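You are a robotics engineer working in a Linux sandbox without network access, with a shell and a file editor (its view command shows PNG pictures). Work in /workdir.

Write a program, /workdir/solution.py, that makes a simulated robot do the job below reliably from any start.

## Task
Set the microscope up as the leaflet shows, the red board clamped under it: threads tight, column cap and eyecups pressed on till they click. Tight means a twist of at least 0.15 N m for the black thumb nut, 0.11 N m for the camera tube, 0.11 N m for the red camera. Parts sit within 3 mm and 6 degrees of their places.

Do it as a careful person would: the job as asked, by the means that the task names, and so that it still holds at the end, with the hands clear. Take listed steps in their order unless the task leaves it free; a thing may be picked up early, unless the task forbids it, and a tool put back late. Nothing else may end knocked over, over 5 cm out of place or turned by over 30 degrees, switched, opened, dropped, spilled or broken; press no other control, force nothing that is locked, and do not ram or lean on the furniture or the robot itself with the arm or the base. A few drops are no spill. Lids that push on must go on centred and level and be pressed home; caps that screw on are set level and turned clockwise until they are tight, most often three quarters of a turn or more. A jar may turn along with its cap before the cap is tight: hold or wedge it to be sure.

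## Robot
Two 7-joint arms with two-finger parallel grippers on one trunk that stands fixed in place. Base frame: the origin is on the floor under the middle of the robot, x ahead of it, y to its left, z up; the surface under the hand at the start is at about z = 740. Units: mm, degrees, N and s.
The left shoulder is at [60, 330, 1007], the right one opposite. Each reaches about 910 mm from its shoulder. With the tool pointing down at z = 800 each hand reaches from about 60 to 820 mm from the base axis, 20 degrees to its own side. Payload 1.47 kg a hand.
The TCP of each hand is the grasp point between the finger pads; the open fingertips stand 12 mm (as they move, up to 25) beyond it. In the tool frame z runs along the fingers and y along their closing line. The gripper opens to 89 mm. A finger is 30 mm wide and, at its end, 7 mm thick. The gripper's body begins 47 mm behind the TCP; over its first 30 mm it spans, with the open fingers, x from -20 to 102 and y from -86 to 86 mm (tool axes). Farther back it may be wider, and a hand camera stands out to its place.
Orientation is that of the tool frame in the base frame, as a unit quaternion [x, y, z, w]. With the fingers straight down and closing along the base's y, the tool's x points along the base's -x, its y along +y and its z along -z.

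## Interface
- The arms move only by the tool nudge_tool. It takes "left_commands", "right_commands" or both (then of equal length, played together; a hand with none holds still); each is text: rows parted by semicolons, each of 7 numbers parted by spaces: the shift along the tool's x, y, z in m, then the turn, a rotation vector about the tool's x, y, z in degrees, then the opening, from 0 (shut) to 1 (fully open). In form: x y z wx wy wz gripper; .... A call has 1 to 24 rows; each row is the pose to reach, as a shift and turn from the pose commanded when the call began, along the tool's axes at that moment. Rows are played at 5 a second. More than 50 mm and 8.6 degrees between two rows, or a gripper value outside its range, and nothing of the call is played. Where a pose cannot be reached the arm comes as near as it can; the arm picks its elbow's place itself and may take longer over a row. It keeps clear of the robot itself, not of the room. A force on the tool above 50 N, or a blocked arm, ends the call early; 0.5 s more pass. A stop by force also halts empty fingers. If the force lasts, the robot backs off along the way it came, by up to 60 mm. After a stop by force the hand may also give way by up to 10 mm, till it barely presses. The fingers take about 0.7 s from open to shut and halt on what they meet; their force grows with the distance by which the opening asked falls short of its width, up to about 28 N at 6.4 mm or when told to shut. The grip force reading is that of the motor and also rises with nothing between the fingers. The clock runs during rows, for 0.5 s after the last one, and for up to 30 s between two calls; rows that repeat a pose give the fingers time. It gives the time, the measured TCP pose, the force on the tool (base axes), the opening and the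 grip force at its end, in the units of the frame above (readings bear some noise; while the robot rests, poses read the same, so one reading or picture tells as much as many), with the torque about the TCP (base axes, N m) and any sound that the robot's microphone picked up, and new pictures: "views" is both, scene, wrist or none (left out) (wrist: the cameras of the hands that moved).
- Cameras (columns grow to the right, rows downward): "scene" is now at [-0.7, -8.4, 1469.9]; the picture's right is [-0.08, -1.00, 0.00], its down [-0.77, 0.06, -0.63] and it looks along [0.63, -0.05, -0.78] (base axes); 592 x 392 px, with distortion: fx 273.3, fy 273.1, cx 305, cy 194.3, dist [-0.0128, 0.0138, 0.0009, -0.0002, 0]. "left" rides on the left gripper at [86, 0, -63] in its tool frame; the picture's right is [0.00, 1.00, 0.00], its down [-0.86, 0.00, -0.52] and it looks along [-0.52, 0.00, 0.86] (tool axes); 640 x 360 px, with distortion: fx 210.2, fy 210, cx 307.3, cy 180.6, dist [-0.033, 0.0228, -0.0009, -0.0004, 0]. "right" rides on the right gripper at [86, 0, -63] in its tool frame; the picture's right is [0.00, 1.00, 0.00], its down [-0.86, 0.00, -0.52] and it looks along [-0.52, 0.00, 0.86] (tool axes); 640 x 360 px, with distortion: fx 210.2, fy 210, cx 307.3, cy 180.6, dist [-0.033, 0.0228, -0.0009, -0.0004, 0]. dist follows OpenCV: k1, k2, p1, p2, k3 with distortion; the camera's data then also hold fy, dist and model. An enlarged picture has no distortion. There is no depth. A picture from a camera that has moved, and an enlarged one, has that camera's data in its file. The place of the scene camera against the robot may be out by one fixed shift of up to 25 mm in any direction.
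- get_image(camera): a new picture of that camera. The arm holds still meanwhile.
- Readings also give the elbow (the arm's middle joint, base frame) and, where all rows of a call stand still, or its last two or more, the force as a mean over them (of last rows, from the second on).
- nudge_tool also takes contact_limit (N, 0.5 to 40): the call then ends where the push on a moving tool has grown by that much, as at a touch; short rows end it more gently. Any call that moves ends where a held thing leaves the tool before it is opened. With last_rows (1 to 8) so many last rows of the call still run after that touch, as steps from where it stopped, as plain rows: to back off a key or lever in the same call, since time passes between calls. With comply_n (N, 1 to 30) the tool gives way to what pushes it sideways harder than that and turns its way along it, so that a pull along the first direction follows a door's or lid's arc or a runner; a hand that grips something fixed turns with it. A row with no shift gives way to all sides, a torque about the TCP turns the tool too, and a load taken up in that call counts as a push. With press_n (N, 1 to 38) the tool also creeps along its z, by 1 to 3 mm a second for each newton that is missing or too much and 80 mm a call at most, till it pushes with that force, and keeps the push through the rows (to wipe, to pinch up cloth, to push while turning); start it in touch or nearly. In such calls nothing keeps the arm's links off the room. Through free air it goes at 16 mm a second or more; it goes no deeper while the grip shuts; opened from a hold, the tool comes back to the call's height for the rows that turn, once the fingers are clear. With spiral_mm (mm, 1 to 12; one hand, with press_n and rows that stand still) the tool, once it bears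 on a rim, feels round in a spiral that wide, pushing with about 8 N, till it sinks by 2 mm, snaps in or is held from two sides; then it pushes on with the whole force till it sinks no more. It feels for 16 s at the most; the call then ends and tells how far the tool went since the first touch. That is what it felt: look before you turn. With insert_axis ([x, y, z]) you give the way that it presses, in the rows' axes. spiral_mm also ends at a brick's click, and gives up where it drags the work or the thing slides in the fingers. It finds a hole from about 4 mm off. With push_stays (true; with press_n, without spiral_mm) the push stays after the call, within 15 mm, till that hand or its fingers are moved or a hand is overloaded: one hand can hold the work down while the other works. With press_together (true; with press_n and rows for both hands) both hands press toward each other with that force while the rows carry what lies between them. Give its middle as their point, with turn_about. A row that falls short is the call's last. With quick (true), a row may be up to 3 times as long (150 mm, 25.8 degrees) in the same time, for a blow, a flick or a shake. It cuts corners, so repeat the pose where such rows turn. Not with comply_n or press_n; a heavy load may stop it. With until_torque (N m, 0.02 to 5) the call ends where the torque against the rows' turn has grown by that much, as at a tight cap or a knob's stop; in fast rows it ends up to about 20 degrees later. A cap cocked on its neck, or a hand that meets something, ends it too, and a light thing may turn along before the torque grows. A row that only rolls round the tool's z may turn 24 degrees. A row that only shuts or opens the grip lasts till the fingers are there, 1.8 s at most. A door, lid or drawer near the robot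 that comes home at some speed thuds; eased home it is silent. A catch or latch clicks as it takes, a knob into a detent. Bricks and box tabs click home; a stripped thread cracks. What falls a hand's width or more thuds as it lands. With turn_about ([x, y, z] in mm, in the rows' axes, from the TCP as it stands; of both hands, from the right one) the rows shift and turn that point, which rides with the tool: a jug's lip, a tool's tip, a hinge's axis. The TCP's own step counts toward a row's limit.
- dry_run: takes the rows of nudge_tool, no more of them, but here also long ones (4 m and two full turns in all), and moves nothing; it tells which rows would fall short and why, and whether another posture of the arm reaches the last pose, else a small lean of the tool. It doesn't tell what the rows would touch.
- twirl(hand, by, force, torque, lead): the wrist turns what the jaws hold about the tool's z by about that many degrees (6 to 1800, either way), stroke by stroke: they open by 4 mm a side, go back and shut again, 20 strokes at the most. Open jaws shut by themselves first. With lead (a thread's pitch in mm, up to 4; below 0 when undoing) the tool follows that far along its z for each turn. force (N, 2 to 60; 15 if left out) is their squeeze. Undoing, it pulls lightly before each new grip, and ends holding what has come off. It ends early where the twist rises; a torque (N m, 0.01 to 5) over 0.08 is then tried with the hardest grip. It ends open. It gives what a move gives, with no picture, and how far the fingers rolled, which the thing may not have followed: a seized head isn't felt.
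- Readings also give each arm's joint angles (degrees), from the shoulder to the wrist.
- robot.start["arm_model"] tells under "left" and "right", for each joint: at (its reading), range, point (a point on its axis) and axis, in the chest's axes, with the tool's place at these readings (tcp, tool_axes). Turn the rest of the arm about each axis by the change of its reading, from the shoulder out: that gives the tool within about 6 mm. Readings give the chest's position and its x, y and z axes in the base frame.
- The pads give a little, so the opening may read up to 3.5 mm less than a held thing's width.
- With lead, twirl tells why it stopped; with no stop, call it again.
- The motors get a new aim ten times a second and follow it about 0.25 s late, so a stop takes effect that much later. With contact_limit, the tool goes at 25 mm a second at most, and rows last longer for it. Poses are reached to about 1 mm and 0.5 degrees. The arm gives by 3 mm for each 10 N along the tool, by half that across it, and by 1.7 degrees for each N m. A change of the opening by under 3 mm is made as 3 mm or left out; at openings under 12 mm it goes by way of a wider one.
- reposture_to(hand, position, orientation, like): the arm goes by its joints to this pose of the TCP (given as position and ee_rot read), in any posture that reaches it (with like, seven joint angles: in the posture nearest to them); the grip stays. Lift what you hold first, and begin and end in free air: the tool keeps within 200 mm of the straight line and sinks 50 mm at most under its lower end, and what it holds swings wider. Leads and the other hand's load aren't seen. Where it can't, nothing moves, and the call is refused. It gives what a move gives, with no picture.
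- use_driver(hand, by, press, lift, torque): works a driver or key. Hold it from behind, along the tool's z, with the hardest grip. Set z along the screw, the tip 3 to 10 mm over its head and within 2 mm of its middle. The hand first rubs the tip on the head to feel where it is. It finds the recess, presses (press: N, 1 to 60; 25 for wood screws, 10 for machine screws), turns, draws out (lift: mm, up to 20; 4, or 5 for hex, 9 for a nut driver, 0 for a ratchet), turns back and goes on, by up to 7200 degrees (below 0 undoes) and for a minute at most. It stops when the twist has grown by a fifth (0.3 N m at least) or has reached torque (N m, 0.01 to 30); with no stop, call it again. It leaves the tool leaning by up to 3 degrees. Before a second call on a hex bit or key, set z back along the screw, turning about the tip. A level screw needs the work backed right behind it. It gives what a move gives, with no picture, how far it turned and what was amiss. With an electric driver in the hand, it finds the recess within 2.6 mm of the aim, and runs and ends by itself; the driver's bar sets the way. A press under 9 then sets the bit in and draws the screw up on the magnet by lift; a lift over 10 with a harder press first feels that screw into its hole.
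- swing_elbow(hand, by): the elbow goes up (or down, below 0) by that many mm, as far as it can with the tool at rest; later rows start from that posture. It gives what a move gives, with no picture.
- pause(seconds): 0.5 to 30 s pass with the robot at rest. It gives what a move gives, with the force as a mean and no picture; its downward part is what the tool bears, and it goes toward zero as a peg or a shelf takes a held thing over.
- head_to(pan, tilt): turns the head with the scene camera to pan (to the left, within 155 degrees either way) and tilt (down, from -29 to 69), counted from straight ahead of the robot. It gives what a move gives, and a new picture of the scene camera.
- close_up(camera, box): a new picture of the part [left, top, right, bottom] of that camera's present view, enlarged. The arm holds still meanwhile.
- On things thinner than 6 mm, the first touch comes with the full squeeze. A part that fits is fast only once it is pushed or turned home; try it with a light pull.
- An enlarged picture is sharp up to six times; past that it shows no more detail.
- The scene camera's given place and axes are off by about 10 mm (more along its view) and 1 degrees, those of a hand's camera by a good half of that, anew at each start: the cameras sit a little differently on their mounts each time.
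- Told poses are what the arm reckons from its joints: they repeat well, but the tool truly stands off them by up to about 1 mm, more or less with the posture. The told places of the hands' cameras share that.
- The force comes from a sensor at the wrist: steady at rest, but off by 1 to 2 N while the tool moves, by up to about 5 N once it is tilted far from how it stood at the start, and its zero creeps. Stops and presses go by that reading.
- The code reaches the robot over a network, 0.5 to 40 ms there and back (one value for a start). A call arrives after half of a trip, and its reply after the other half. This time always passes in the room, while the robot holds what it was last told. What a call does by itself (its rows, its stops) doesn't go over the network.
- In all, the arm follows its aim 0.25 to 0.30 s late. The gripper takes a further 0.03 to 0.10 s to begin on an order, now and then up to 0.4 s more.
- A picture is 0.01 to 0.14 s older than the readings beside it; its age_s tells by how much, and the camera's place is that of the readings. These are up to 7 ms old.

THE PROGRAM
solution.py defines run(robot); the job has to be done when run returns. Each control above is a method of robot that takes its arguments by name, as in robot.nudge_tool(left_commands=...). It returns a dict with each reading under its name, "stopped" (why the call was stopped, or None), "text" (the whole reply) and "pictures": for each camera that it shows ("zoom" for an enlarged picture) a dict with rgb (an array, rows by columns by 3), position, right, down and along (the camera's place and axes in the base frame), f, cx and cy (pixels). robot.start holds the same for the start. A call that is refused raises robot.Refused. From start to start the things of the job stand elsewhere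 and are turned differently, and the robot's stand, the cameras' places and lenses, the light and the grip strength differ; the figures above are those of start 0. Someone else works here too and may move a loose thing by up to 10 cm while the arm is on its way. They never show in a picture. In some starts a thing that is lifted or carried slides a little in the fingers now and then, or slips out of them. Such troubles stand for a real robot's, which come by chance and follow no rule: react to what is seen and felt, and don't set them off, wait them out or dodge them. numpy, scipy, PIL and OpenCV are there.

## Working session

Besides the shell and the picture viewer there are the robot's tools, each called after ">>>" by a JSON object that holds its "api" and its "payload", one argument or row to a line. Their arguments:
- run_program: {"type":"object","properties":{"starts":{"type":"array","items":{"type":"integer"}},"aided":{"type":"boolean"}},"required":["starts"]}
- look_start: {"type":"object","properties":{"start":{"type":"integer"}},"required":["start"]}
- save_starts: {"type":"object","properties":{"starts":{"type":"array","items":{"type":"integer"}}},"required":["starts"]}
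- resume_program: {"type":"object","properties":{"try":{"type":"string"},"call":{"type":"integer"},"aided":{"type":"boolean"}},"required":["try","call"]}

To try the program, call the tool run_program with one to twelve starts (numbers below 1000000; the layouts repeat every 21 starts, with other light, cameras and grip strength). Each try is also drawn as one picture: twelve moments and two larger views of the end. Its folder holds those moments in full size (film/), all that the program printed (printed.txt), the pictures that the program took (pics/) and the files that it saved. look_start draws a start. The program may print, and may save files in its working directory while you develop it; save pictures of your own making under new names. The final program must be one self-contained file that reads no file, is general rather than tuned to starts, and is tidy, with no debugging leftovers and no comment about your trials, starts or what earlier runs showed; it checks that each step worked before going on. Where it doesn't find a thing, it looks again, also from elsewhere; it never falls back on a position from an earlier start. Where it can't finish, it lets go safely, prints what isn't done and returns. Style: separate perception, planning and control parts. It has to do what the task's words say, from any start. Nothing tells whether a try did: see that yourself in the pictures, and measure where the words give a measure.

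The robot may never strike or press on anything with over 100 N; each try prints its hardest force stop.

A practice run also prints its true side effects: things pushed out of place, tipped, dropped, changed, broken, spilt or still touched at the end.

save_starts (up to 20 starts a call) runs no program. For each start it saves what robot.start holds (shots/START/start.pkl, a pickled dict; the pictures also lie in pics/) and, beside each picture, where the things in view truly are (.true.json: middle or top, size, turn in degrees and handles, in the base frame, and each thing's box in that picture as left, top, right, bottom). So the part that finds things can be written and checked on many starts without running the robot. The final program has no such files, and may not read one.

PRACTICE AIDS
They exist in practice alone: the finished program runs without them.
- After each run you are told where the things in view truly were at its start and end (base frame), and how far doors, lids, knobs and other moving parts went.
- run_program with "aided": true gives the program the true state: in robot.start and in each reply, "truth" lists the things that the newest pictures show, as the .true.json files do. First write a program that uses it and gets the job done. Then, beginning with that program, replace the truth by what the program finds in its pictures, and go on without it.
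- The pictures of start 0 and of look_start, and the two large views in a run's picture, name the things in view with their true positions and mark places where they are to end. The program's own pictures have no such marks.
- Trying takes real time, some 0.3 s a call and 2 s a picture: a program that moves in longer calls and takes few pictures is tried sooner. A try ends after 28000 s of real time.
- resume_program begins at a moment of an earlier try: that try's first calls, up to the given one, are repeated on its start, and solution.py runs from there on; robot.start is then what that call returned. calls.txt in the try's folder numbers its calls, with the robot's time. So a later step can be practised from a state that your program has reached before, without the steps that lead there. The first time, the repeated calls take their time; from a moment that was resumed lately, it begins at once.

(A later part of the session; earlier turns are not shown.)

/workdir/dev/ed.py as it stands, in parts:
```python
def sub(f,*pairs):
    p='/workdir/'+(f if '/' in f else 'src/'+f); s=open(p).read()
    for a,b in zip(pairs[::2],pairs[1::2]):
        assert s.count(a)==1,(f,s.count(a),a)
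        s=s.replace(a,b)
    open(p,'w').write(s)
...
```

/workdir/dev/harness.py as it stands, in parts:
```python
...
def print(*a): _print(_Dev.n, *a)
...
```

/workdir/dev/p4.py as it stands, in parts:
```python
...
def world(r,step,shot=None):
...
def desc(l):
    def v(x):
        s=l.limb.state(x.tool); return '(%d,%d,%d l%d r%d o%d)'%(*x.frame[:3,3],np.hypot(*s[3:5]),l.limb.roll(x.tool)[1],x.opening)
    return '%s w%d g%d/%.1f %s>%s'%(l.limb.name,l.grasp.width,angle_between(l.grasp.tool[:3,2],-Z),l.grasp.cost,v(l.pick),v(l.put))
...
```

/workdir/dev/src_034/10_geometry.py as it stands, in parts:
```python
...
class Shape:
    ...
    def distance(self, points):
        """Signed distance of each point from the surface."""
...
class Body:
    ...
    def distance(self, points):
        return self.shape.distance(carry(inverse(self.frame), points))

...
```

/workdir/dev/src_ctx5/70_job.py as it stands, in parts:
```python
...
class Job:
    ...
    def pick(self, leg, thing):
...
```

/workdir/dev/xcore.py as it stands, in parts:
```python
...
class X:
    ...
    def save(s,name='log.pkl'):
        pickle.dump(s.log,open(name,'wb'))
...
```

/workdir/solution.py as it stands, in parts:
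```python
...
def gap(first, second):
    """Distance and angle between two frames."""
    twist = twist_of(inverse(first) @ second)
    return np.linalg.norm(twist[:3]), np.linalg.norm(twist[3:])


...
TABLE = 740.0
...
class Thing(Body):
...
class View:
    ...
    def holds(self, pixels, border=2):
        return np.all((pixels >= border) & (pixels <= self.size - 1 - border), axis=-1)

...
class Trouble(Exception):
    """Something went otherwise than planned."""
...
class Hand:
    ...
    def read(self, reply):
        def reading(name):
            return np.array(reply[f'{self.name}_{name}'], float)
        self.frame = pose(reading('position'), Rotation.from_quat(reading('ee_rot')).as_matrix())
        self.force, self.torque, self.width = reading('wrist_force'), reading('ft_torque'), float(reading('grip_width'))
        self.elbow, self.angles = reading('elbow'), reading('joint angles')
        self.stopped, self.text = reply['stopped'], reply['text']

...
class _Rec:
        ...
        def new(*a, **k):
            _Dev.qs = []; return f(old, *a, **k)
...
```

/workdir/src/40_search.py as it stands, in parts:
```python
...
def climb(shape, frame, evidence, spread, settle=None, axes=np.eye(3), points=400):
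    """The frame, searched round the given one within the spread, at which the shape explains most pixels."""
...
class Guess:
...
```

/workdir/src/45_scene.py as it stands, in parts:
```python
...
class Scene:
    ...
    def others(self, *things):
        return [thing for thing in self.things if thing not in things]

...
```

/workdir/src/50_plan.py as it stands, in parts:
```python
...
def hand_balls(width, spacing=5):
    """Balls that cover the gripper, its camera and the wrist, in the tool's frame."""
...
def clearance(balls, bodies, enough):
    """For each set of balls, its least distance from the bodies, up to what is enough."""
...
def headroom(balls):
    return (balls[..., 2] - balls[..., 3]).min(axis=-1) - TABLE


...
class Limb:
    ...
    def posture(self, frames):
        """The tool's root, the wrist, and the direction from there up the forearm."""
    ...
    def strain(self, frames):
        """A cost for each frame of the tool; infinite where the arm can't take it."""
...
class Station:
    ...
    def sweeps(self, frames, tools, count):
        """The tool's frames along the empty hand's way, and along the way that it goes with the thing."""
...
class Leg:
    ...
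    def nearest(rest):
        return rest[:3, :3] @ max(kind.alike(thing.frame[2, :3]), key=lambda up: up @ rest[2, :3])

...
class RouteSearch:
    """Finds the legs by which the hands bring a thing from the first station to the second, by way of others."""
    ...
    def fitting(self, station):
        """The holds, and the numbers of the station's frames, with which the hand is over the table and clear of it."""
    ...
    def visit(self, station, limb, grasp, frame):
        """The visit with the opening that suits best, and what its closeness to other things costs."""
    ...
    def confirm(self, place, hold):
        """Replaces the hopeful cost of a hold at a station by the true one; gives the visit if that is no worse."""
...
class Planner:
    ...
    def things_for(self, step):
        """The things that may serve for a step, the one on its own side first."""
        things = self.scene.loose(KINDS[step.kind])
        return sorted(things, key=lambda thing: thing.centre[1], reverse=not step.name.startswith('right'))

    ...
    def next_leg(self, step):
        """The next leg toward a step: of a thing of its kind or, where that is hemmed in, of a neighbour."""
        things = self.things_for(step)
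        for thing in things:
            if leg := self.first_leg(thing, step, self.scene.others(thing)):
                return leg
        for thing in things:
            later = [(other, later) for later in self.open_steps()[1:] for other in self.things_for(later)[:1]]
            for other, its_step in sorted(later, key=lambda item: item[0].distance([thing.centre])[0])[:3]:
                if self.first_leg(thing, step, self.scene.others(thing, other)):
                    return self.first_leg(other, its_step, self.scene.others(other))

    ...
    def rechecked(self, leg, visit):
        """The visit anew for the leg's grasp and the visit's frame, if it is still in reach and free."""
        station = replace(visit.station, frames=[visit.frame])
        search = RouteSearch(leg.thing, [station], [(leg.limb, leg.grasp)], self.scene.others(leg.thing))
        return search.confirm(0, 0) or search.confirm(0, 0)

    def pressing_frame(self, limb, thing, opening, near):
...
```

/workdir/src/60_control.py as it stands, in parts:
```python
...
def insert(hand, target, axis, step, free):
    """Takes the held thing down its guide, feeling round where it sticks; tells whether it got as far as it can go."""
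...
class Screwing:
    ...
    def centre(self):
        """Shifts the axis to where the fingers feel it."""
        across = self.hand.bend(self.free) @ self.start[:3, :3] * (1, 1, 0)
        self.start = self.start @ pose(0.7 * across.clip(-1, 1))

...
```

```bash
cd /workdir/src; sed -n 294,612p 50_plan.py
```

```text
    def __init__(self, name, joints):
        self.name, self.joints, self.shoulder = name, joints, joints.points[0]
        self.side, self.shunned, self.margin = np.sign(self.shoulder[1]), [], self.WIDE_MARGIN
        self.home = shift(300, 480 * self.side, 1060) @ turn(Z, 60 * self.side) @ DOWN

    def posture(self, frames):
        """The tool's root, the wrist, and the direction from there up the forearm."""
        along = frames[..., :3, 2]
        wrist = root = frames[..., :3, 3] - self.TOOL * along
        for _ in range(3):
            span = np.linalg.norm(self.shoulder - wrist, axis=-1, keepdims=True)
            back = (self.shoulder - wrist) / span
            level = unit(np.cross(back, Z))
            out = np.cos(self.SWIVEL) * np.cross(level, back) + np.sin(self.SWIVEL) * self.side * level
            cosine = (self.FORE ** 2 + span ** 2 - self.UPPER ** 2) / (2 * self.FORE * span)
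            rise = np.arccos(cosine.clip(-1, 1)) + self.FORE_BEND
            forearm = np.cos(rise) * back + np.sin(rise) * out
            wrist = root + self.OFFSET * unit(forearm - along * np.sum(forearm * along, axis=-1, keepdims=True))
        return root, wrist, forearm

    def roll(self, frames):
        """The tool's yaw, and how far it has rolled from the place near the end of the last joint's range."""
        yaw = np.degrees(np.arctan2(-frames[..., 1, 0] - frames[..., 0, 1], frames[..., 1, 1] - frames[..., 0, 0]))
        reach = frames[..., :3, 3] - self.TOOL * frames[..., :3, 2] - self.shoulder
        radial = np.degrees(np.arctan2(reach[..., 1], reach[..., 0]))
        roll = (self.side * (yaw - radial) + 45) % 360 - 45
        return radial + self.side * roll, roll

    def strain(self, frames):
        """A cost for each frame of the tool; infinite where the arm can't take it."""
        _, wrist, forearm = self.posture(frames)
        span, roll = np.linalg.norm(wrist - self.shoulder, axis=-1), self.roll(frames)[1]
        lean = np.degrees(np.arccos(-frames[..., 2, 2].clip(-1, 1)))
        straight = -np.sum(forearm * frames[..., :3, 2], axis=-1)
        return (3 * excess(span, 590, 640) + excess(-span, -330, -250) + 3 * excess(-roll, -20, 30)
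                + 2 * excess(roll, 250, 300) + 2 * excess(straight, 0.8, 1.01) + 2 * excess(-straight, 0.5, 0.9)
                + 5 * excess(lean, 0, 90) + 20 * excess(lean, 42, 72) + excess(-self.side * wrist[..., 1], 0, 200)
                + sum(7 * resemble(frames, frame) for frame in self.shunned))

    def copes(self, frames, bodies):
        """Whether the arm gets from home through the frames with its forearm clear, and with its joints by its margin
        off their ends and off a straight wrist."""
        angles, points = (np.array(track) for track in zip(*self.joints.follow(frames)))
        spare = np.minimum(angles - self.joints.low, self.joints.high - angles).min()
        forearm = np.insert(np.linspace(points[:, 4], points[:, 3], 7, axis=1), 3, 55, axis=2)
        clear = clearance(forearm, [*bodies, *self.UNSEEN_ROOM], 1).min() > 0
        return clear and min(2.5 * spare, angles[:, 5].min()) > self.margin

    def balls(self, frames, held):
        """The balls of the hand, the wrist and the forearm at each frame, with more margin far from the TCP."""
        root, wrist, forearm = self.posture(frames)
        held = np.c_[held[:, :3], held[:, 3] + np.interp(np.linalg.norm(held[:, :3], axis=1), (55, 115), (0, 4))]
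        hinge = unit(np.cross(wrist - root, frames[:, :3, 2]))
        limb = [((root + wrist) / 2, 55), *((wrist + 46 * side * hinge, 48) for side in SIDES)]
        limb += [(wrist + up * forearm, 68 + up / 14) for up in range(0, 281, 70)]
        limb = np.stack([np.c_[centres, np.full(len(frames), radius)] for centres, radius in limb], axis=1)
        return np.concatenate([spread_balls(frames, held), limb], axis=1)

    def state(self, frame):
        along = frame[:3, 2]
        return np.r_[frame[:3, 3], unit(np.cross(-Z, along))[:2] * angle_between(-Z, along), self.roll(frame)[0]]

    @staticmethod
    def frames(states):
        lean = Rotation.from_rotvec(states[:, 3:] * (1, 1, 0), degrees=True)
        frames = np.tile(pose(), (len(states), 1, 1))
        frames[:, :3, :3] = (lean * Rotation.from_rotvec(states[:, 3:] * Z, degrees=True)).as_matrix()
        frames[:, :3, 3] = states[:, :3]
        return frames @ DOWN

    def between(self, first, second, stride, swing):
        """Frames from one state to another, at most the stride (mm) and the swing (degrees) apart."""
        change = second - first
        count = int(max(np.linalg.norm(change[:3]) / stride, (np.linalg.norm(change[3:5]) + abs(change[5])) / swing))
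        return self.frames(np.linspace(first, second, count + 2))

    def along(self, states, stride, swing):
        return np.concatenate([self.between(*ends, stride, swing)[1:] for ends in zip(states, states[1:])])


def cheapest_path(costs, revise):
    """The cheapest nodes from node 0 to node 1, where revise tells what a link with a hopeful cost really costs."""
    while True:
        best, before = np.r_[0, np.full(len(costs) - 1, np.inf)], np.zeros(len(costs), int)
        changed = np.array([0])
        while len(changed):
            offers = best[changed, None] + costs[changed]
            better = np.flatnonzero(offers.min(axis=0) < np.minimum(best, best[1]))
            before[better], best[better] = changed[offers.argmin(axis=0)[better]], offers.min(axis=0)[better]
            changed = better
        if np.isinf(best[1]):
            return None
        path = [1]
        while path[0]:
            path.insert(0, before[path[0]])
        for link in reversed(list(zip(path, path[1:]))):
            cost = revise(*sorted(link))
            if cost > costs[link] + 1e-6:
                costs[link] = costs[link[::-1]] = cost
                break
        else:
            return path


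def waypoints(limb, ends, laden):
    """The ends, and states above them and toward free places in front of the microscope and beside it."""
    pulls = [(490 if laden else 450, 200, pull) for pull in (0, 0.3, 0.6, 1)] + [(610, 290, 1)] * laden
    yield from ends
    for state, (x, y, pull), rise in product(ends, pulls, (0, 50, 110, 190)):
        free = np.array([x, y * limb.side, max(state[2], 840 if laden else 930)])
        yield (waypoint := np.r_[state[:3] + pull * (free - state[:3]) + rise * Z, state[3:]])
        if pull == 1 or rise == 110:
            yield waypoint * (1, 1, 1, 0, 0, 1)


def find_way(limb, start, end, held, bodies, outline=None):
    """States from start to end that keep clear of the bodies: high or, with a load, low and well inside the outline."""
    laden = outline is not None
    states = list(waypoints(limb, [limb.state(start), limb.state(end)], laden))
    plain, scatter = len(states), np.random.default_rng(0).normal(size=(240, 6)) * (70, 90, 40, 12, 12, 30)
    states = np.r_[states, np.take(states, np.arange(240) * plain // 240, axis=0) + scatter]
    change = states[:, None] - states
    lengths = np.linalg.norm(change[..., :3], axis=2) + np.linalg.norm(change[..., 3:], axis=2) + 40
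    at_ends = limb.balls(np.array([start, end]), held)
    room, lowest = clearance(at_ends, bodies, 20), min(25, headroom(at_ends).min() - 2)
    if room[1] < -3:
        return None

    def crowding(frames):
        balls = limb.balls(frames, held)
        away = np.linalg.norm(frames[:, None, :3, 3] - [start[:3, 3], end[:3, 3]], axis=2)
        least = np.minimum(10, (room - 2 + 0.08 * away).min(axis=1))
        return excess(-clearance(balls, bodies, 40), -40, -least), excess(-headroom(balls), -40 if laden else -135, -lowest)

    @lru_cache(maxsize=None)
    def revise(first, second):
        frames = limb.between(states[first], states[second], 20, 10)
        strain, roll = limb.strain(frames)[1:-1], limb.roll(frames)[1]
        if np.isinf(strain).any() or np.abs(np.diff(roll)).max() > 90:
            return np.inf
        near, low = crowding(frames)
        sideways = np.linalg.norm(change[first, second] * (1, 1, 0, 1, 1, 1)) + 1
        brink = np.maximum(1 - inside(outline, frames[:, :3, 3]) / (0.8 * (frames[:, 2, 3] - TABLE)), 0).sum() if laden else 0
        return lengths[first, second] * (1 + 8 * near.mean()) + 8 * sideways * low.mean() + 2 * strain.sum() + 60 * brink

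    for count in (plain, len(states)):
        frames = limb.frames(states[:count])
        free = np.isfinite(limb.strain(frames) + sum(crowding(frames))) | (np.arange(count) < 2)
        costs = np.where(free & free[:, None], lengths[:count, :count], np.inf)
        if path := cheapest_path(costs * (1 if count == plain else 3), revise):
            return list(states[path])


# =====================================================================================
# Planning: which hand takes a thing how, and where it is put down on the way
# =====================================================================================

STROKE = 90


@dataclass(eq=False)
class Station:
    """A place of a thing: its like frames, its way out, and how far and how wide open the empty hand comes.

    Let go there, the thing comes to rest by the fall. A seat has its step, and a crowd of bodies that have yet to be
    set up before its turn comes.
    """
    frames: list
    way_out: np.ndarray
    standoff: float = 140.0
    gaps: tuple = (7.0, 3.5)
    cost: float = 0.0
    fall: np.ndarray = field(default_factory=pose)
    step: Step = None
    crowd: tuple = ()

    @property
    def stroke(self):
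        return STROKE if self.step and self.step.twist else 0

    def sweeps(self, frames, tools, count):
        """The tool's frames along the empty hand's way, and along the way that it goes with the thing."""
        shares = np.linspace(0, 1, count) ** 2
        strokes = [frames @ turn(Z, -self.stroke * share) @ inverse(frames) @ tools
                   for share in np.linspace(1, 0, count, endpoint=False) if self.stroke]
        return (np.array([tools @ shift(z=-self.standoff * share) for share in shares] + strokes),
                np.array([pose(self.way_out * share) @ tools for share in shares[::max(1, count // 6)]]
                         + [pose(self.way_out) @ tools]))


@dataclass(eq=False)
class Visit:
    """A hand's call at a station."""
    station: Station
    frame: np.ndarray
    tool: np.ndarray
    opening: float

    @property
    def rest(self):
        return self.station.fall @ self.frame

    @property
    def hover(self):
        return self.tool @ shift(z=-self.station.standoff)

    @property
    def lifted(self):
        return moved(self.tool, self.station.way_out)


@dataclass
class Leg:
    thing: Thing
    limb: Limb
    grasp: Grasp
    pick: Visit
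    put: Visit

    @property
    def lean(self):
        return max(angle_between(visit.tool[:3, 2], -Z) for visit in (self.pick, self.put))

    @property
    def in_place(self):
        """Whether the thing is on its thread already, and so is only turned on."""
        return self.pick.station.step is not None


def lying_station(thing):
    return Station([thing.frame @ spin for spin in thing.kind.turns], 40 * Z)


def seat_station(step, seat, crowd):
    spins = Kind('thread', None, Kind.ROUND).turns if step.twist else KINDS[step.kind].turns
    return Station([seat @ shift(z=step.drop) @ spin for spin in spins], seat[:3, 2] * (step.guided + 25),
                   standoff=60, gaps=(3.5,), fall=shift(z=-step.drop), step=step, crowd=crowd)


def spare_attitudes(thing):
    """Rows of how the thing may be set down, how it then rests, and a cost for the risk that it doesn't.

    Besides upright, what has fallen over may go as it lies, or halfway up; if it is squat, also on an edge.
    """
    def nearest(rest):
        return rest[:3, :3] @ max(kind.alike(thing.frame[2, :3]), key=lambda up: up @ rest[2, :3])

    def on_edge(rest, angle):
        tipped = turn(unit(np.cross(nearest(rest), Z)), angle) @ rest
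        return moved(tipped, (4.5 - carry(tipped, kind.shape.hull)[:, 2].min()) * Z)

    kind, tilt = thing.kind, angle_between(thing.frame[:3, 2], Z)
    upright, *others = kind.rests
    if tilt < 60:
        return [(upright, upright, 0)]
    lying, *others = sorted(others, key=lambda rest: -nearest(rest)[2])
    halfway = sorted(others, key=lambda rest: -min(nearest(rest)[2], rest[2, 2]))[:2]
    halfway = [rest for rest in halfway if rest[2, 2] > lying[2, 2]]
    attitudes = [(rest, rest, 0) for rest in (upright, lying, *halfway)]
    if kind.shape.bounds[1][2] < 17:
        attitudes[2:] = [(on_edge(rest, angle), rest, angle / 3) for rest in halfway for angle in (3, 15)]
        attitudes += [(on_edge(upright, 35), upright, 1)] if tilt < 120 else []
    return attitudes


def spare_stations(thing, bodies, outline):
    """Free places on the table at which the thing can be put down to be taken anew."""
    kind, stations = thing.kind, []
    spots = np.array([shift(x, y, TABLE) for x, y in product(range(440, 761, 25), range(-500, 501, 25))])
    for attitude, rest, risk in spare_attitudes(thing):
        upright = attitude[2, 2] > 0.99
        for yaw in range(0, 360 // kind.symmetry if abs(attitude[2, 2]) > 0.99 else 360, 30):
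            places = spots @ turn(Z, yaw)
            balls = spread_balls(places @ rest, shape_balls(kind.shape, pose())[::3])
            room = np.minimum(clearance(balls, bodies, 70), inside(outline, balls).min(axis=1) + 5)
            worth = 3 * excess(-room, -70, -14) + np.abs(spots[:, 1, 3]) / 600 + np.abs(spots[:, 0, 3] - 500) / 400
            for _ in range(8 if upright else 3):
                best = worth.argmin()
                if np.isfinite(worth[best]):
                    frame = places[best] @ attitude
                    stations.append(replace(lying_station(Thing(kind, frame)), fall=places[best] @ rest @ inverse(frame),
                                            cost=2.5 + worth[best] / 2 + risk))
                worth[np.linalg.norm((spots - spots[best])[:, :3, 3], axis=1) < 110] = np.inf
    return stations


@lru_cache(maxsize=None)
def suits(kind, grasp, opening):
    """Whether the open hand gets to the grasp, and shuts, without meeting the thing elsewhere."""
    way = np.array([grasp.tool @ shift(z=-back) for back in range(0, 61, 6)])
    thing = [Body(kind.shape, pose())]
    return (clearance(spread_balls(way, hand_balls(opening)), thing, 5).min() > 2
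            and clearance(spread_balls(way[:1], hand_balls(grasp.width)), thing, 5).min() > -1.2)


class RouteSearch:
    """Finds the legs by which the hands bring a thing from the first station to the second, by way of others."""

    def __init__(self, thing, stations, holds, bodies):
        self.thing, self.kind, self.stations, self.holds, self.bodies = thing, thing.kind, stations, holds, bodies
        self.tools, self.fits = np.array([grasp.tool for _, grasp in holds]), {}
        self.hopes, self.visits = [self.screen(station) for station in stations], {}
        self.costs = np.array([hopes.min(axis=1) for hopes in self.hopes])

    def fitting(self, station):
        """The holds, and the numbers of the station's frames, with which the hand is over the table and clear of it."""
        uppers = np.array(station.frames)[:, 2]
        key = (uppers.round(3) + 0.0).tobytes(), bool(station.step)
        if key not in self.fits:
            rows = uppers @ self.tools
            clear = (rows[..., 2] < -0.3) & np.array([[grasp.firm or not station.step] for _, grasp in self.holds])
            for index in np.flatnonzero(clear.any(axis=1)):
                balls = outer_balls(self.holds[index][1].width)
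                heights = rows[index, :, :3] @ balls[:, :3].T + rows[index, :, 3:] - balls[:, 3]
                clear[index] &= heights.min(axis=1) > TABLE + 1.2
            self.fits[key] = np.nonzero(clear)
        return self.fits[key]
```

```bash
cd /workdir/dev; cat p4.py; cat build.py
```

```text
"""p4.py RUN STEP [shot]: replays the planning of a step with the scene of a state or of a survey shot"""
from sh import *
import lib, collections
def world(r,step,shot=None):
    R=rec(r); st=R['states'][step]; sc=Scene(); sc.outline=np.array(st['outline'])
    sc.things=[Thing(KINDS[n],np.array(f)) for n,f in st['things']]; sc.placed={k:sc.things[i] for k,i in st['placed'].items()}
    if shot is not None:
        s=R['shots'][shot]; T=[Thing(KINDS[n],f) for n,f in s['things']+s['others']]
        sc.placed={k:min((t for t in T if t.kind is p.kind),key=lambda t:np.linalg.norm(t.centre-p.centre)) for k,p in sc.placed.items()}; sc.things=T
    for t in sc.things: t.frame=frame_of(twist_of(t.frame))
    S=R['start']; limbs=[Limb(n,Joints(S['arm_model'][n],S['chest position'])) for n in ('left','right')]
    return sc,Planner(limbs,sc),[s for s in STEPS if s.name==step][0]
def desc(l):
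    def v(x):
        s=l.limb.state(x.tool); return '(%d,%d,%d l%d r%d o%d)'%(*x.frame[:3,3],np.hypot(*s[3:5]),l.limb.roll(x.tool)[1],x.opening)
    return '%s w%d g%d/%.1f %s>%s'%(l.limb.name,l.grasp.width,angle_between(l.grasp.tool[:3,2],-Z),l.grasp.cost,v(l.pick),v(l.put))
def trace(verbose=True):
    why=[]; ow=lib.find_way; oc=Limb.copes; op=Planner.passable; orr=RouteSearch.route
    def fw(*a):
        r=ow(*a); why.append('way' if r is not None else 'NOWAY'); return r
    def cp(s,frames,bodies):
        r=oc(s,frames,bodies)
        if not r:
            A,P=(np.array(t) for t in zip(*s.joints.follow(frames))); sp=np.minimum(A-s.joints.low,s.joints.high-A); i,j=np.unravel_index(sp.argmin(),sp.shape)
            fa=np.insert(np.linspace(P[:,4],P[:,3],7,axis=1),3,55,axis=2)
            why.append('spare %.0f j%d=%.0f @%.0f%% j6min %.0f clear %.0f room %.0f'%(sp.min(),j+1,A[i,j],100*i/len(A),A[:,5].min(),clearance(fa,bodies,30).min(),clearance(fa,s.UNSEEN_ROOM,30).min()))
        return r
    def ps(s,leg,b):
        why.clear(); t=time.time(); r=op(s,leg,b)
        if verbose: print('   ','ok ' if r else 'BAD',desc(leg),' '.join(why),'%.1fs'%(time.time()-t),flush=True)
        return r
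    def rt(s,*a):
        t=time.time(); print('  route',s.kind.name,len(s.stations),'stations; holds at source',np.isfinite(s.costs[0]).sum(),'goal',np.isfinite(s.costs[1]).sum(),flush=True); r=orr(s,*a); print('  ->%.1f'%r[0],r[1] and desc(r[1]),'visits',len(s.visits),'left at source',np.isfinite(s.costs[0]).sum(),'%.0fs'%(time.time()-t),flush=True); return r
    lib.find_way=fw; Limb.copes=cp; Planner.passable=ps; RouteSearch.route=rt
if __name__=='__main__':
    sc,P,step=world(sys.argv[1],sys.argv[2],int(sys.argv[3]) if len(sys.argv)>3 else None); trace()
    for t in P.things_for(step)[:1]:
        print(t.kind.name,t.centre,'tilt',angle_between(t.frame[:3,2],Z),'near',[(o.kind.name,o.centre.round()) for o in sc.others(t) if o.distance([t.centre])[0]<110])
        P.first_leg(t,step,sc.others(t))
"""build.py final | build.py dev [until=STEP] [from=RUN_DIR_PREFIX:STEP] [extra=FILE]"""
import sys,glob,pickle
src=''.join(open(f).read() for f in sorted(glob.glob('/workdir/src/*.py')))
if sys.argv[1]=='dev':
    o=dict(a.split('=',1) for a in sys.argv[2:]); st=None
    if 'from' in o:
        r,step=o['from'].split(':'); d=glob.glob('/workdir/runs/%s*'%r)[0]
        st=pickle.load(open(d+'/rec.pkl','rb'))['states'][step]; print('resume try',d.split('/')[-1],'call',st['n'])
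    src+='\nUNTIL=%r\nSTATE=%r\nSKIP=%r\n'%(o.get('until'),st,o.get('skip','').split(','))+open('/workdir/dev/harness.py').read()
    if 'extra' in o: src+=open(o['extra']).read()
open('/workdir/solution.py','w').write(src); compile(src,'solution.py','exec')
```

```bash
cd /workdir/dev; export OMP_NUM_THREADS=1 OPENBLAS_NUM_THREADS=1
cat > /tmp/a1.py <<'E'
import sys; sys.path.insert(0,'/workdir/dev')
from p4 import *
a,b=int(sys.argv[1]),int(sys.argv[2])
sc,P,step=world('035_start99','head',a); sc2,P2,_=world('035_start99','head',b)
t=P.things_for(step)[0]; t2=P2.things_for(step)[0]
print(a,t.centre,b,t2.centre,[(o.kind.name,o.centre.round()) for o in sc.others(t) if o.distance([t.centre])[0]<110])
leg=P.next_leg(step); print(desc(leg))
for name,fr in (('same',leg.pick.frame),('other',t.kind.nearest(t2.frame,leg.pick.frame))):
    st=replace(leg.pick.station,frames=[fr]); s=RouteSearch(t,[st],[(leg.limb,leg.grasp)],sc.others(t))
    tool=fr@leg.grasp.tool; empty,laden=st.sweeps(fr,tool,13)
    print(name,'fit',len(s.fitting(st)[0]),'hope',s.costs,'strain',leg.limb.strain(empty).max(),leg.limb.strain(laden).max(),'wrist y',leg.limb.posture(empty)[1][[0,-1],1])
    for frames,w in ((laden[:1],leg.grasp.width),(empty,leg.pick.opening),(laden,leg.grasp.width)):
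        balls=leg.limb.balls(frames,hand_balls(w)); print('   ',clearance(balls,sc.others(t),12).min().round(1),headroom(balls).min().round(1))
E
(timeout 100 python3 /tmp/a1.py 111 112 > /tmp/o1.txt 2>&1 & timeout 100 python3 /tmp/a1.py 112 113 > /tmp/o2.txt 2>&1; wait); cat /tmp/o1.txt /tmp/o2.txt
```

```text
111 [446.63 238.98 786.47] 112 [448.35 240.59 786.4 ] [('nest', array([541., 190., 752.]))]
left w54 g27/1.4 (464,218,750 l44 r45 o68)>(599,-39,949 l28 r220 o61)
same fit 1 hope [[4.05]] strain inf 3.319032751025574 wrist y [327.1  434.27]
    12.0 12.0
    12.0 10.1
    12.0 12.0
other fit 1 hope [[inf]] strain inf 3.393087823564212 wrist y [319.76 425.52]
    12.0 11.3
    12.0 9.5
    12.0 11.3
112 [448.35 240.59 786.4 ] 113 [447.3  239.47 786.38] [('nest', array([541., 190., 752.]))]
right w54 g7/0.3 (467,221,750 l36 r1 o68)>(648,-264,740 l7 r242 o68)
same fit 1 hope [[2.17]] strain 1.9956171809172747 1.9956171809172747 wrist y [176.71 191.88]
    12.0 10.5
    12.0 8.9
    12.0 10.5
other fit 1 hope [[inf]] strain inf 2.0442605677405674 wrist y [185.45 205.79]
    12.0 10.7
    12.0 9.0
    12.0 10.7
```

```bash
cd /workdir/dev; export OMP_NUM_THREADS=1 OPENBLAS_NUM_THREADS=1; cp -r ../src src_035
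cat > /tmp/e90.py <<'E'
from ed import *
sub('50_plan.py','''        """The visit anew for the leg's grasp and the visit's frame, if it is still in reach and free."""
''','''        """The visit anew for the leg's grasp and the visit's frame, if it is free, and in reach or hardly changed."""
''','''        return search.confirm(0, 0) or search.confirm(0, 0)
''','''        if np.less(gap(visit.frame @ leg.grasp.tool, visit.tool), (4, 3)).all():
            return search.visit(station, leg.limb, leg.grasp, visit.frame)[1]
        return search.confirm(0, 0) or search.confirm(0, 0)
''')
sub('70_job.py','''                return leg
        raise Trouble('no grasp holds up''','''                return leg
        last.limb.shunned.append(last.pick.tool)
        raise Trouble('no grasp holds up''')
E
PYTHONPATH=. python3 /tmp/e90.py; head -20 lib.py | cut -c1-160
cat > /tmp/a2.py <<'E'
import sys; sys.path.insert(0,'/workdir/dev')
from p4 import *
sc,P,step=world('035_start99','head',111); t=P.things_for(step)[0]
leg=P.next_leg(step); print(desc(leg))
for b in (110,112,114,135):
    _,P2,_=world('035_start99','head',b); t2=P2.things_for(step)[0]; fr=t.kind.nearest(t2.frame,leg.pick.frame)
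    v=P.rechecked(leg,replace(leg.pick,frame=fr)); print(b,np.round(gap(fr@leg.grasp.tool,leg.pick.tool),1),v and (v.opening,v.tool[:3,3].round(1)))
E
timeout 100 python3 /tmp/a2.py; python3 build.py final; cd ..; wc solution.py; python3 -m pyflakes solution.py 2>&1 | head; awk 'length>130' solution.py | wc -l; grep -n -i -E "print\(|open\(|pickle|debug|trial|start [0-9]|truth|TODO|\.save|imwrite|import " solution.py
```

```text
import glob,sys,pickle,time,json
sys.path.insert(0,'/workdir/dev')
def load_src(ns,upto='99'):
    for f in sorted(glob.glob('/workdir/src/*.py')):
        if f.split('/')[-1][:2]<=upto: exec(compile(open(f).read(),f,'exec'),ns)
load_src(globals())
from mont import mont
np.set_printoptions(precision=2,suppress=True,linewidth=170)
def log(n): return pickle.load(open(glob.glob('/workdir/runs/%03d_*/log.pkl'%n)[0],'rb'))
def overlay(view,bodies,k=1,crop=None,others=(),flip=True,gain=1.0):
    im=cv2.resize((255*(view.rgb/255.)**(1/gain)).astype(np.uint8),None,fx=k,fy=k,interpolation=cv2.INTER_CUBIC); al=[]
    for b in bodies:
        i,l,t,_,_=visible_edges(b,view,[o for o in list(bodies)+list(others) if o is not b])
        if not len(l): continue
        P=carry(b.frame,l); uv=view.project(P); al.append(uv)
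        d=t@b.frame[:3,:3].T*b.shape.spacing*.2
        for a,c in zip(view.project(P-d),view.project(P+d)):
            cv2.line(im,tuple(np.round(((a+.5)*k-.5)*16).astype(int).tolist()),tuple(np.round(((c+.5)*k-.5)*16).astype(int).tolist()),(0,255,0),1,cv2.LINE_AA,4)
    if crop and al:
        uv=np.vstack(al); c=(uv.min(0)+uv.max(0))/2*k; h=max((uv.max(0)-uv.min(0)).max()*k/2*1.12,20)
left w54 g27/1.4 (464,218,750 l44 r45 o68)>(599,-39,949 l28 r220 o61)
110 [2.7 2.2] (68.0, array([433.6, 218.9, 791.6]))
112 [2.5 2.1] (68.0, array([433.4, 219. , 791.7]))
114 [3.1 2.4] (68.0, array([433.8, 219.5, 791.6]))
135 [2.5 1.9] (68.0, array([433.6, 218.6, 791.6]))
  2875  16713 144817 solution.py
python3.13: No module named pyflakes
1
1:from contextlib import suppress
2:from copy import copy
3:from dataclasses import dataclass, field, replace
4:from functools import cached_property, lru_cache
5:from itertools import product
7:import cv2
8:import numpy as np
9:from scipy.spatial import ConvexHull, cKDTree
10:from scipy.spatial.transform import Rotation
1259:            trial = Thing(kind, frame)
1260:            return Guess(trial, support=scout_edges([trial], views, np.array(spread), others)).weigh(evidence).prop(others)
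1294:            for trial in [Thing(thing.kind, frame) for frame in tipped_all_round(thing.shape, thing.frame, 10)]:
1295:                scout_edges([trial], [view], np.array([2, 2, 2, 4, 4, 2.0]), others)
1296:                slack = self.settle(trial, view.eye)
1297:                if slack[2] < 1 and (support := scout_edges([trial], [view], slack, others)) > enough:
1298:                    enough, thing.frame = support, thing.kind.righted(trial.frame)
1303:            trial, spread = Thing(thing.kind, frame), np.array([2 * scale, 0.3, scale, 0.3, 2 * scale, 0.3])
1304:            return Guess(trial, support=scout_edges([trial], [view], spread, others, tool)).weigh(evidence)
1332:            trials = [Thing(thing.kind, frame) for thing, frame in zip(stand, expected)]
1334:            support = scout_edges(trials, views, spread, self.others(*stand))
1337:                for thing, trial in zip(stand, trials):
1338:                    thing.frame = trial.frame
2507:        print(f'{self.step.name}: turned with {twist:.2f} N m')
2830:                print(f'{step.name}: {trouble}')
2873:        print(f'Stopped: {trouble}.')
2875:    print('Not done: ' + '; '.join(undone) if undone else 'The microscope is set up.')
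```

```bash
cd /workdir; python3 - <<'E'
from PIL import Image, ImageDraw
import glob
fs=sorted(glob.glob('runs/035*/end.png')); print(len(fs), Image.open(fs[0]).size)
W,H=400,330
m=Image.new('RGB',(W*4,H*3))
for i,f in enumerate(fs):
    im=Image.open(f).convert('RGB'); im.thumbnail((W,H)); ImageDraw.Draw(im).text((4,4),f.split('/')[1],fill=(255,0,0)); m.paste(im,(W*(i%4),H*(i//4)))
m.save('/tmp/m.png')
E
sed -n 1,30p solution.py; grep -n "#" solution.py | grep -v "=====" | cut -c1-150
```

```text
11 (1280, 358)
from contextlib import suppress
from copy import copy
from dataclasses import dataclass, field, replace
from functools import cached_property, lru_cache
from itertools import product

import cv2
import numpy as np
from scipy.spatial import ConvexHull, cKDTree
from scipy.spatial.transform import Rotation

# =====================================================================================
# Geometry
# =====================================================================================

X, Y, Z = np.eye(3)


def unit(v):
    v = np.asarray(v, float)
    return v / np.maximum(np.linalg.norm(v, axis=-1, keepdims=True), 1e-9)


def pose(position=(0, 0, 0), rotation=None):
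    matrix = np.eye(4)
    matrix[:3, 3] = position
    if rotation is not None:
        matrix[:3, :3] = rotation
    return matrix

13:# Geometry
295:# The things: shapes in mm, each with its origin under its axis and x toward the column
517:# Perception: pictures, and the fit of a shape's edges to them
755:# Perception: finding things by their paints
758:# For each paint: its ranges of brightness, blueness and redness, measured from the table's colour.
1161:# Perception: what is known of the table, kept up to date by close looks
1361:# Planning: the leaflet's steps, and where each thing can be held
1530:# Planning: the reach of the arms and the room that they need
1806:# Planning: which hand takes a thing how, and where it is put down on the way
2060:# Planning: what to do next
2220:# Control: one hand, with its camera and its senses
2377:# Control: moves that go by feel
2518:# Control: the job
2532:    # ----- looking
2633:    # ----- handling
2795:    # ----- troubles
2838:    # ----- the steps
```

View /tmp/m.png

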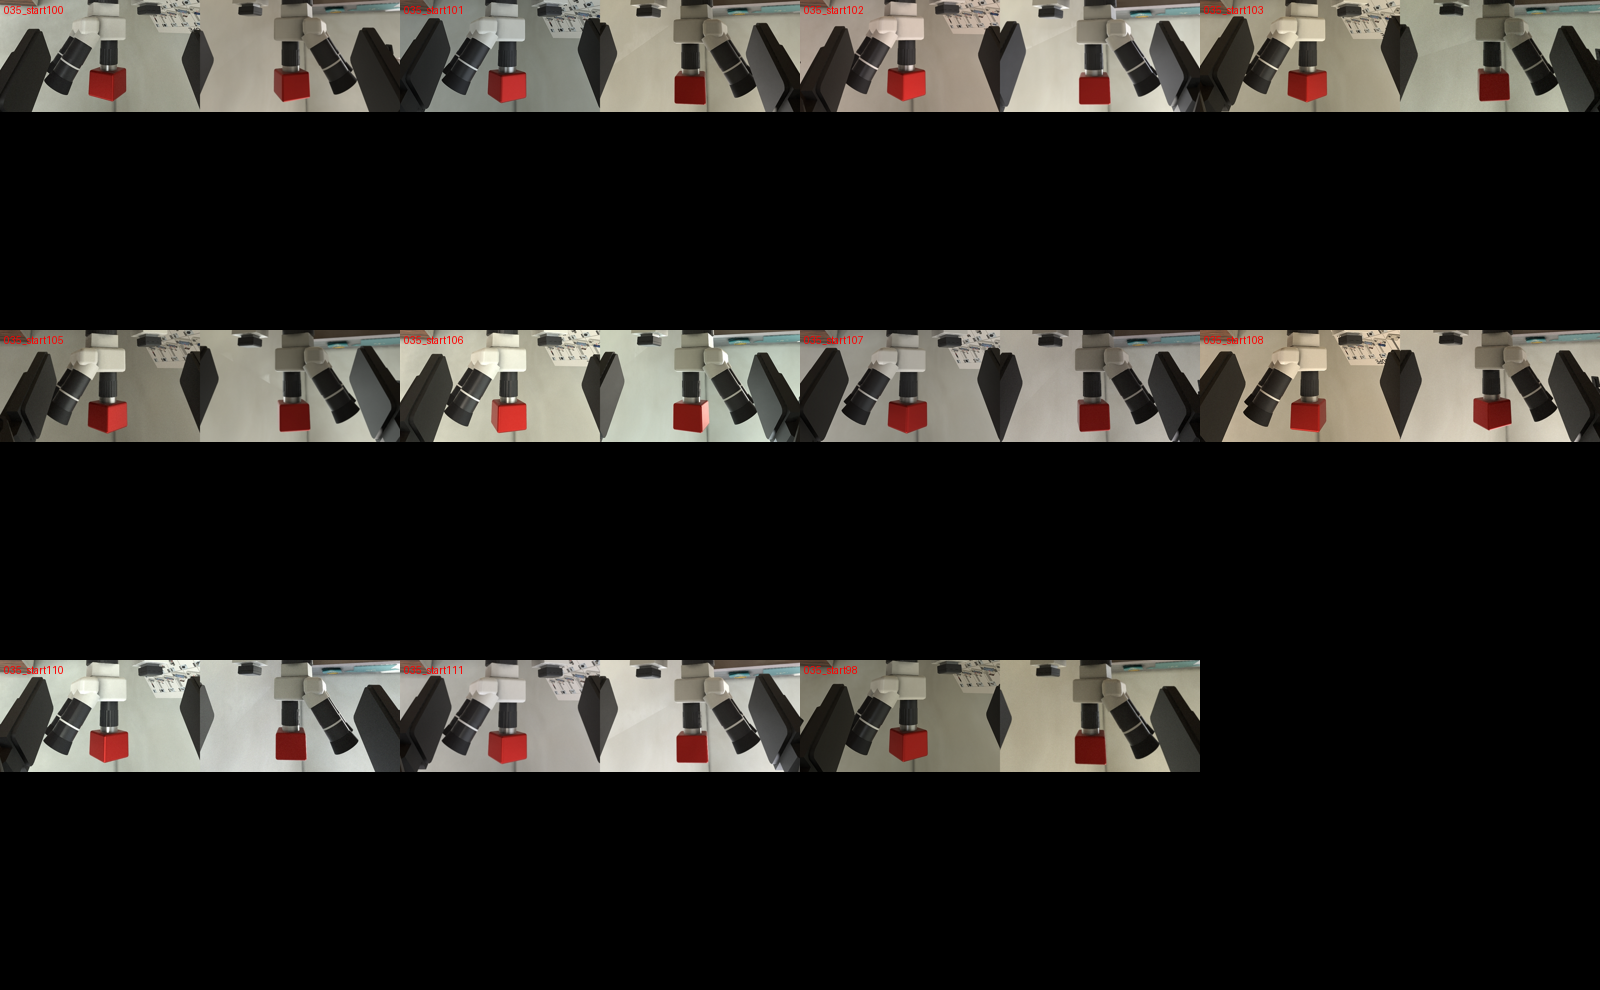

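```bash
cd /workdir/dev; export OMP_NUM_THREADS=1 OPENBLAS_NUM_THREADS=1
python3 - <<'E'
import re
p='/workdir/src/10_geometry.py'; s=open(p).read()
doc='''"""Sets up the microscope in the leaflet's order, with the red board clamped under it.

Perception fits the shapes of the things to the hand cameras' pictures. Planning picks a hand, a grasp and a free way
for each thing. Control seats it by feel, and goes on once the twist, the click or a close look shows that it holds.
"""
'''
if not s.startswith('"""'): open(p,'w').write(doc+s)
p='/workdir/src/45_scene.py'; s=open(p).read()
print(len(re.findall(r'\bmodels?\b',s)), len(re.findall(r'\bdrafts?\b',s)))
s=re.sub(r'\btrial(s?)\b',r'draft\1',s); open(p,'w').write(s)
E
python3 build.py final; cd ..
python3 - <<'E'
import ast,re,builtins
s=open('solution.py').read(); t=ast.parse(s)
defs=set()
for n in ast.walk(t):
    if isinstance(n,(ast.FunctionDef,ast.ClassDef)): defs.add(n.name)
    elif isinstance(n,ast.Name) and isinstance(n.ctx,ast.Store): defs.add(n.id)
    elif isinstance(n,ast.alias): defs.add(n.asname or n.name)
    elif isinstance(n,ast.arg): defs.add(n.arg)
    elif isinstance(n,ast.ExceptHandler) and n.name: defs.add(n.name)
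    elif isinstance(n,ast.Attribute) and isinstance(n.ctx,ast.Store): defs.add(n.attr)
print('unused',[d for d in defs if len(re.findall(r'\b%s\b'%re.escape(d),s))<2])
print('undefined',{n.id for n in ast.walk(t) if isinstance(n,ast.Name) and n.id not in defs and not hasattr(builtins,n.id)})
exec(compile(s,'s','exec'),{'__name__':'__main__'}); print('loads')
E
awk 'length>130{print FILENAME": "FNR": "$0}' solution.py; sed -n 2224,2275p solution.py; grep -n -E "^(def|class) |^[A-Za-z_.]+ *=|^wrap|except" dev/harness.py | cut -c1-140
```

```text
0 0
unused ['cKDTree']
undefined set()
loads
solution.py: 1070:     return [Guess(Thing(kind, climb(kind.shape, start, evidence, (3, 3, 3, tilt, tilt, 7), (TABLE, max(TABLE + 15, lowest + 12)))))
# =====================================================================================
# Control: one hand, with its camera and its senses
# =====================================================================================

class Trouble(Exception):
    """Something went otherwise than planned."""


class NoLeg(Trouble):
    """No way is known to move a thing on."""


class Slip(Trouble):
    """The fingers have lost what they held."""


def surroundings(body, margin):
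    """Points round the body, as far as the margin from it."""
    points = carry(body.frame, body.shape.hull)
    return np.vstack([points + margin * side * axis for side in SIDES for axis in (X, Y, Z)])


def square(frame, reach):
    return carry(frame, [(x * reach, y * reach, 0) for x, y in CORNERS])


class Hand:
    """The aim is where the tool would be without a load; the rows of a call count from there."""

    MOST_ROWS, SWING, GIVE = 24, 7.0, np.array([0.15, 0.15, 0.3])

    def __init__(self, robot, limb):
        self.robot, self.limb, self.name = robot, limb, limb.name
        self.read(robot.start)
        self.camera = Camera(robot.start['pictures'][self.name], self.frame)
        self.aim, self.opening, self.clicked = self.frame, WIDEST, False
        self.load = self.held = None

    def read(self, reply):
        def reading(name):
            return np.array(reply[f'{self.name}_{name}'], float)
        self.frame = pose(reading('position'), Rotation.from_quat(reading('ee_rot')).as_matrix())
        self.force, self.torque, self.width = reading('wrist_force'), reading('ft_torque'), float(reading('grip_width'))
        self.elbow, self.angles = reading('elbow'), reading('joint angles')
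        self.stopped, self.text = reply['stopped'], reply['text']

    def nudge(self, frames, **options):
        twists = [twist_of(inverse(self.aim) @ frame) / (1000, 1000, 1000, 1, 1, 1) for frame in frames]
        rows = ';'.join(' '.join(f'{value:.5f}' for value in (*twist, self.opening / WIDEST)) for twist in twists)
        try:
            self.read(self.robot.nudge_tool(**{f'{self.name}_commands': rows}, **options))
        except self.robot.Refused as refusal:
6:class _Dev:
8:def say(*a):
10:def _v(a, k=1): return '(' + ' '.join('%.*f' % (k, x) for x in a) + ')'
11:class _Rec:
17:            except s.Refused as e:
30:def _state(job):
34:def _restore(job, st):
39:_vinit = View.__init__
40:def _vi(s, picture, *a):
42:View.__init__ = _vi
43:_fit = fit_edges
44:def fit_edges(*a, **k):
46:_Dev.qs = []
47:def _shot(tag, views, things, prior=None):
49:def _wrap(cls, name):
57:def _qs(): return 'q' + _v(_Dev.qs[-9:], 2)
59:def _(old, s, thing, views):
63:def _(old, s, thing, view):
67:def _(old, s, views):
71:def _(old, s, thing, views):
74:_Dev.seated = None
76:def _(old, s, things, views, play):
81:_ti = Trouble.__init__
82:def _tinit(s, *a): _ti(s, *a); say(' !! TROUBLE', *a); 0
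83:Trouble.__init__ = _tinit
84:_print = print
85:def print(*a): _print(_Dev.n, *a)
86:_Dev.step = ''
88:def _(old, s, kinds, views):
92:def _desc(l):
97:def _(old, s, thing, *a, **k):
99:_lower = lower
100:def lower(*a):
102:_insert = insert
103:def insert(hand, target, axis, *a):
106:def _(old, s, *a):
113:def _(old, s):
116:def _(old, s, hand, thing, step):
122:def _(old, s, step):
128:def _truth(job):
134:def _(old, s, robot):
137:def _(old, s):
139:def _final():
153:_run = run
154:def run(robot):
163:    except SystemExit: pass
164:    except Exception: say(_tb.format_exc()); print(_tb.format_exc()[-300:])
```

```bash
cd /workdir/dev; export OMP_NUM_THREADS=1 OPENBLAS_NUM_THREADS=1
sed -i 's/from scipy.spatial import ConvexHull, cKDTree/from scipy.spatial import ConvexHull/' ../src/10_geometry.py
python3 - <<'E'
p='/workdir/src/40_search.py'; s=open(p).read()
old="    return [Guess(Thing(kind, climb(kind.shape, start, evidence, (3, 3, 3, tilt, tilt, 7), (TABLE, max(TABLE + 15, lowest + 12)))))\n"
new="    floors = (TABLE, max(TABLE + 15, lowest + 12))\n    return [Guess(Thing(kind, climb(kind.shape, start, evidence, (3, 3, 3, tilt, tilt, 7), floors)))\n"
assert s.count(old)==1; open(p,'w').write(s.replace(old,new))
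E
python3 build.py final; cd ..; sed -n 1058,1075p solution.py; grep -n "def climb" -A2 solution.py; grep -c cKDTree solution.py; python3 -c "exec(open('solution.py').read()); print('ok')"; cp solution.py dev/final_036.py; md5sum solution.py
```

```text
def tipped_all_round(shape, frame, angle):
    middle = pose(carry(frame, shape.centre))
    return [middle @ turn(turn(Z, side)[:3, 0], angle) @ inverse(middle) @ frame for side in range(0, 360, 60)]


def variants(kind, frame, evidence, tipped):
    """Guesses near the frame that suit the paints: with its tilt, a little off it and, if asked, far off it."""
    if not kind.loose:
        level = TABLE + kind.shape.hull[:, 2].min()
        return [Guess(Thing(kind, climb(kind.shape, frame, evidence, (9, 9, 0, 0, 0, 4), (level, level))))]
    lowest = carry(frame, kind.shape.hull)[:, 2].min()
    starts = [(frame, 0), (frame, 14), *((start, 10) for start in tipped_all_round(kind.shape, frame, 35) if tipped)]
    floors = (TABLE, max(TABLE + 15, lowest + 12))
    return [Guess(Thing(kind, climb(kind.shape, start, evidence, (3, 3, 3, tilt, tilt, 7), floors)))
            for start, tilt in starts]


def best_of(guesses, evidence, others):
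929:def climb(shape, frame, evidence, spread, settle=None, axes=np.eye(3), points=400):
930-    """The frame, searched round the given one within the spread, at which the shape explains most pixels."""
931-    probe, chance = probe_of(shape, points), np.random.default_rng(0)
0
ok
f17aab6745e8eee9735689e289683081  solution.py
```

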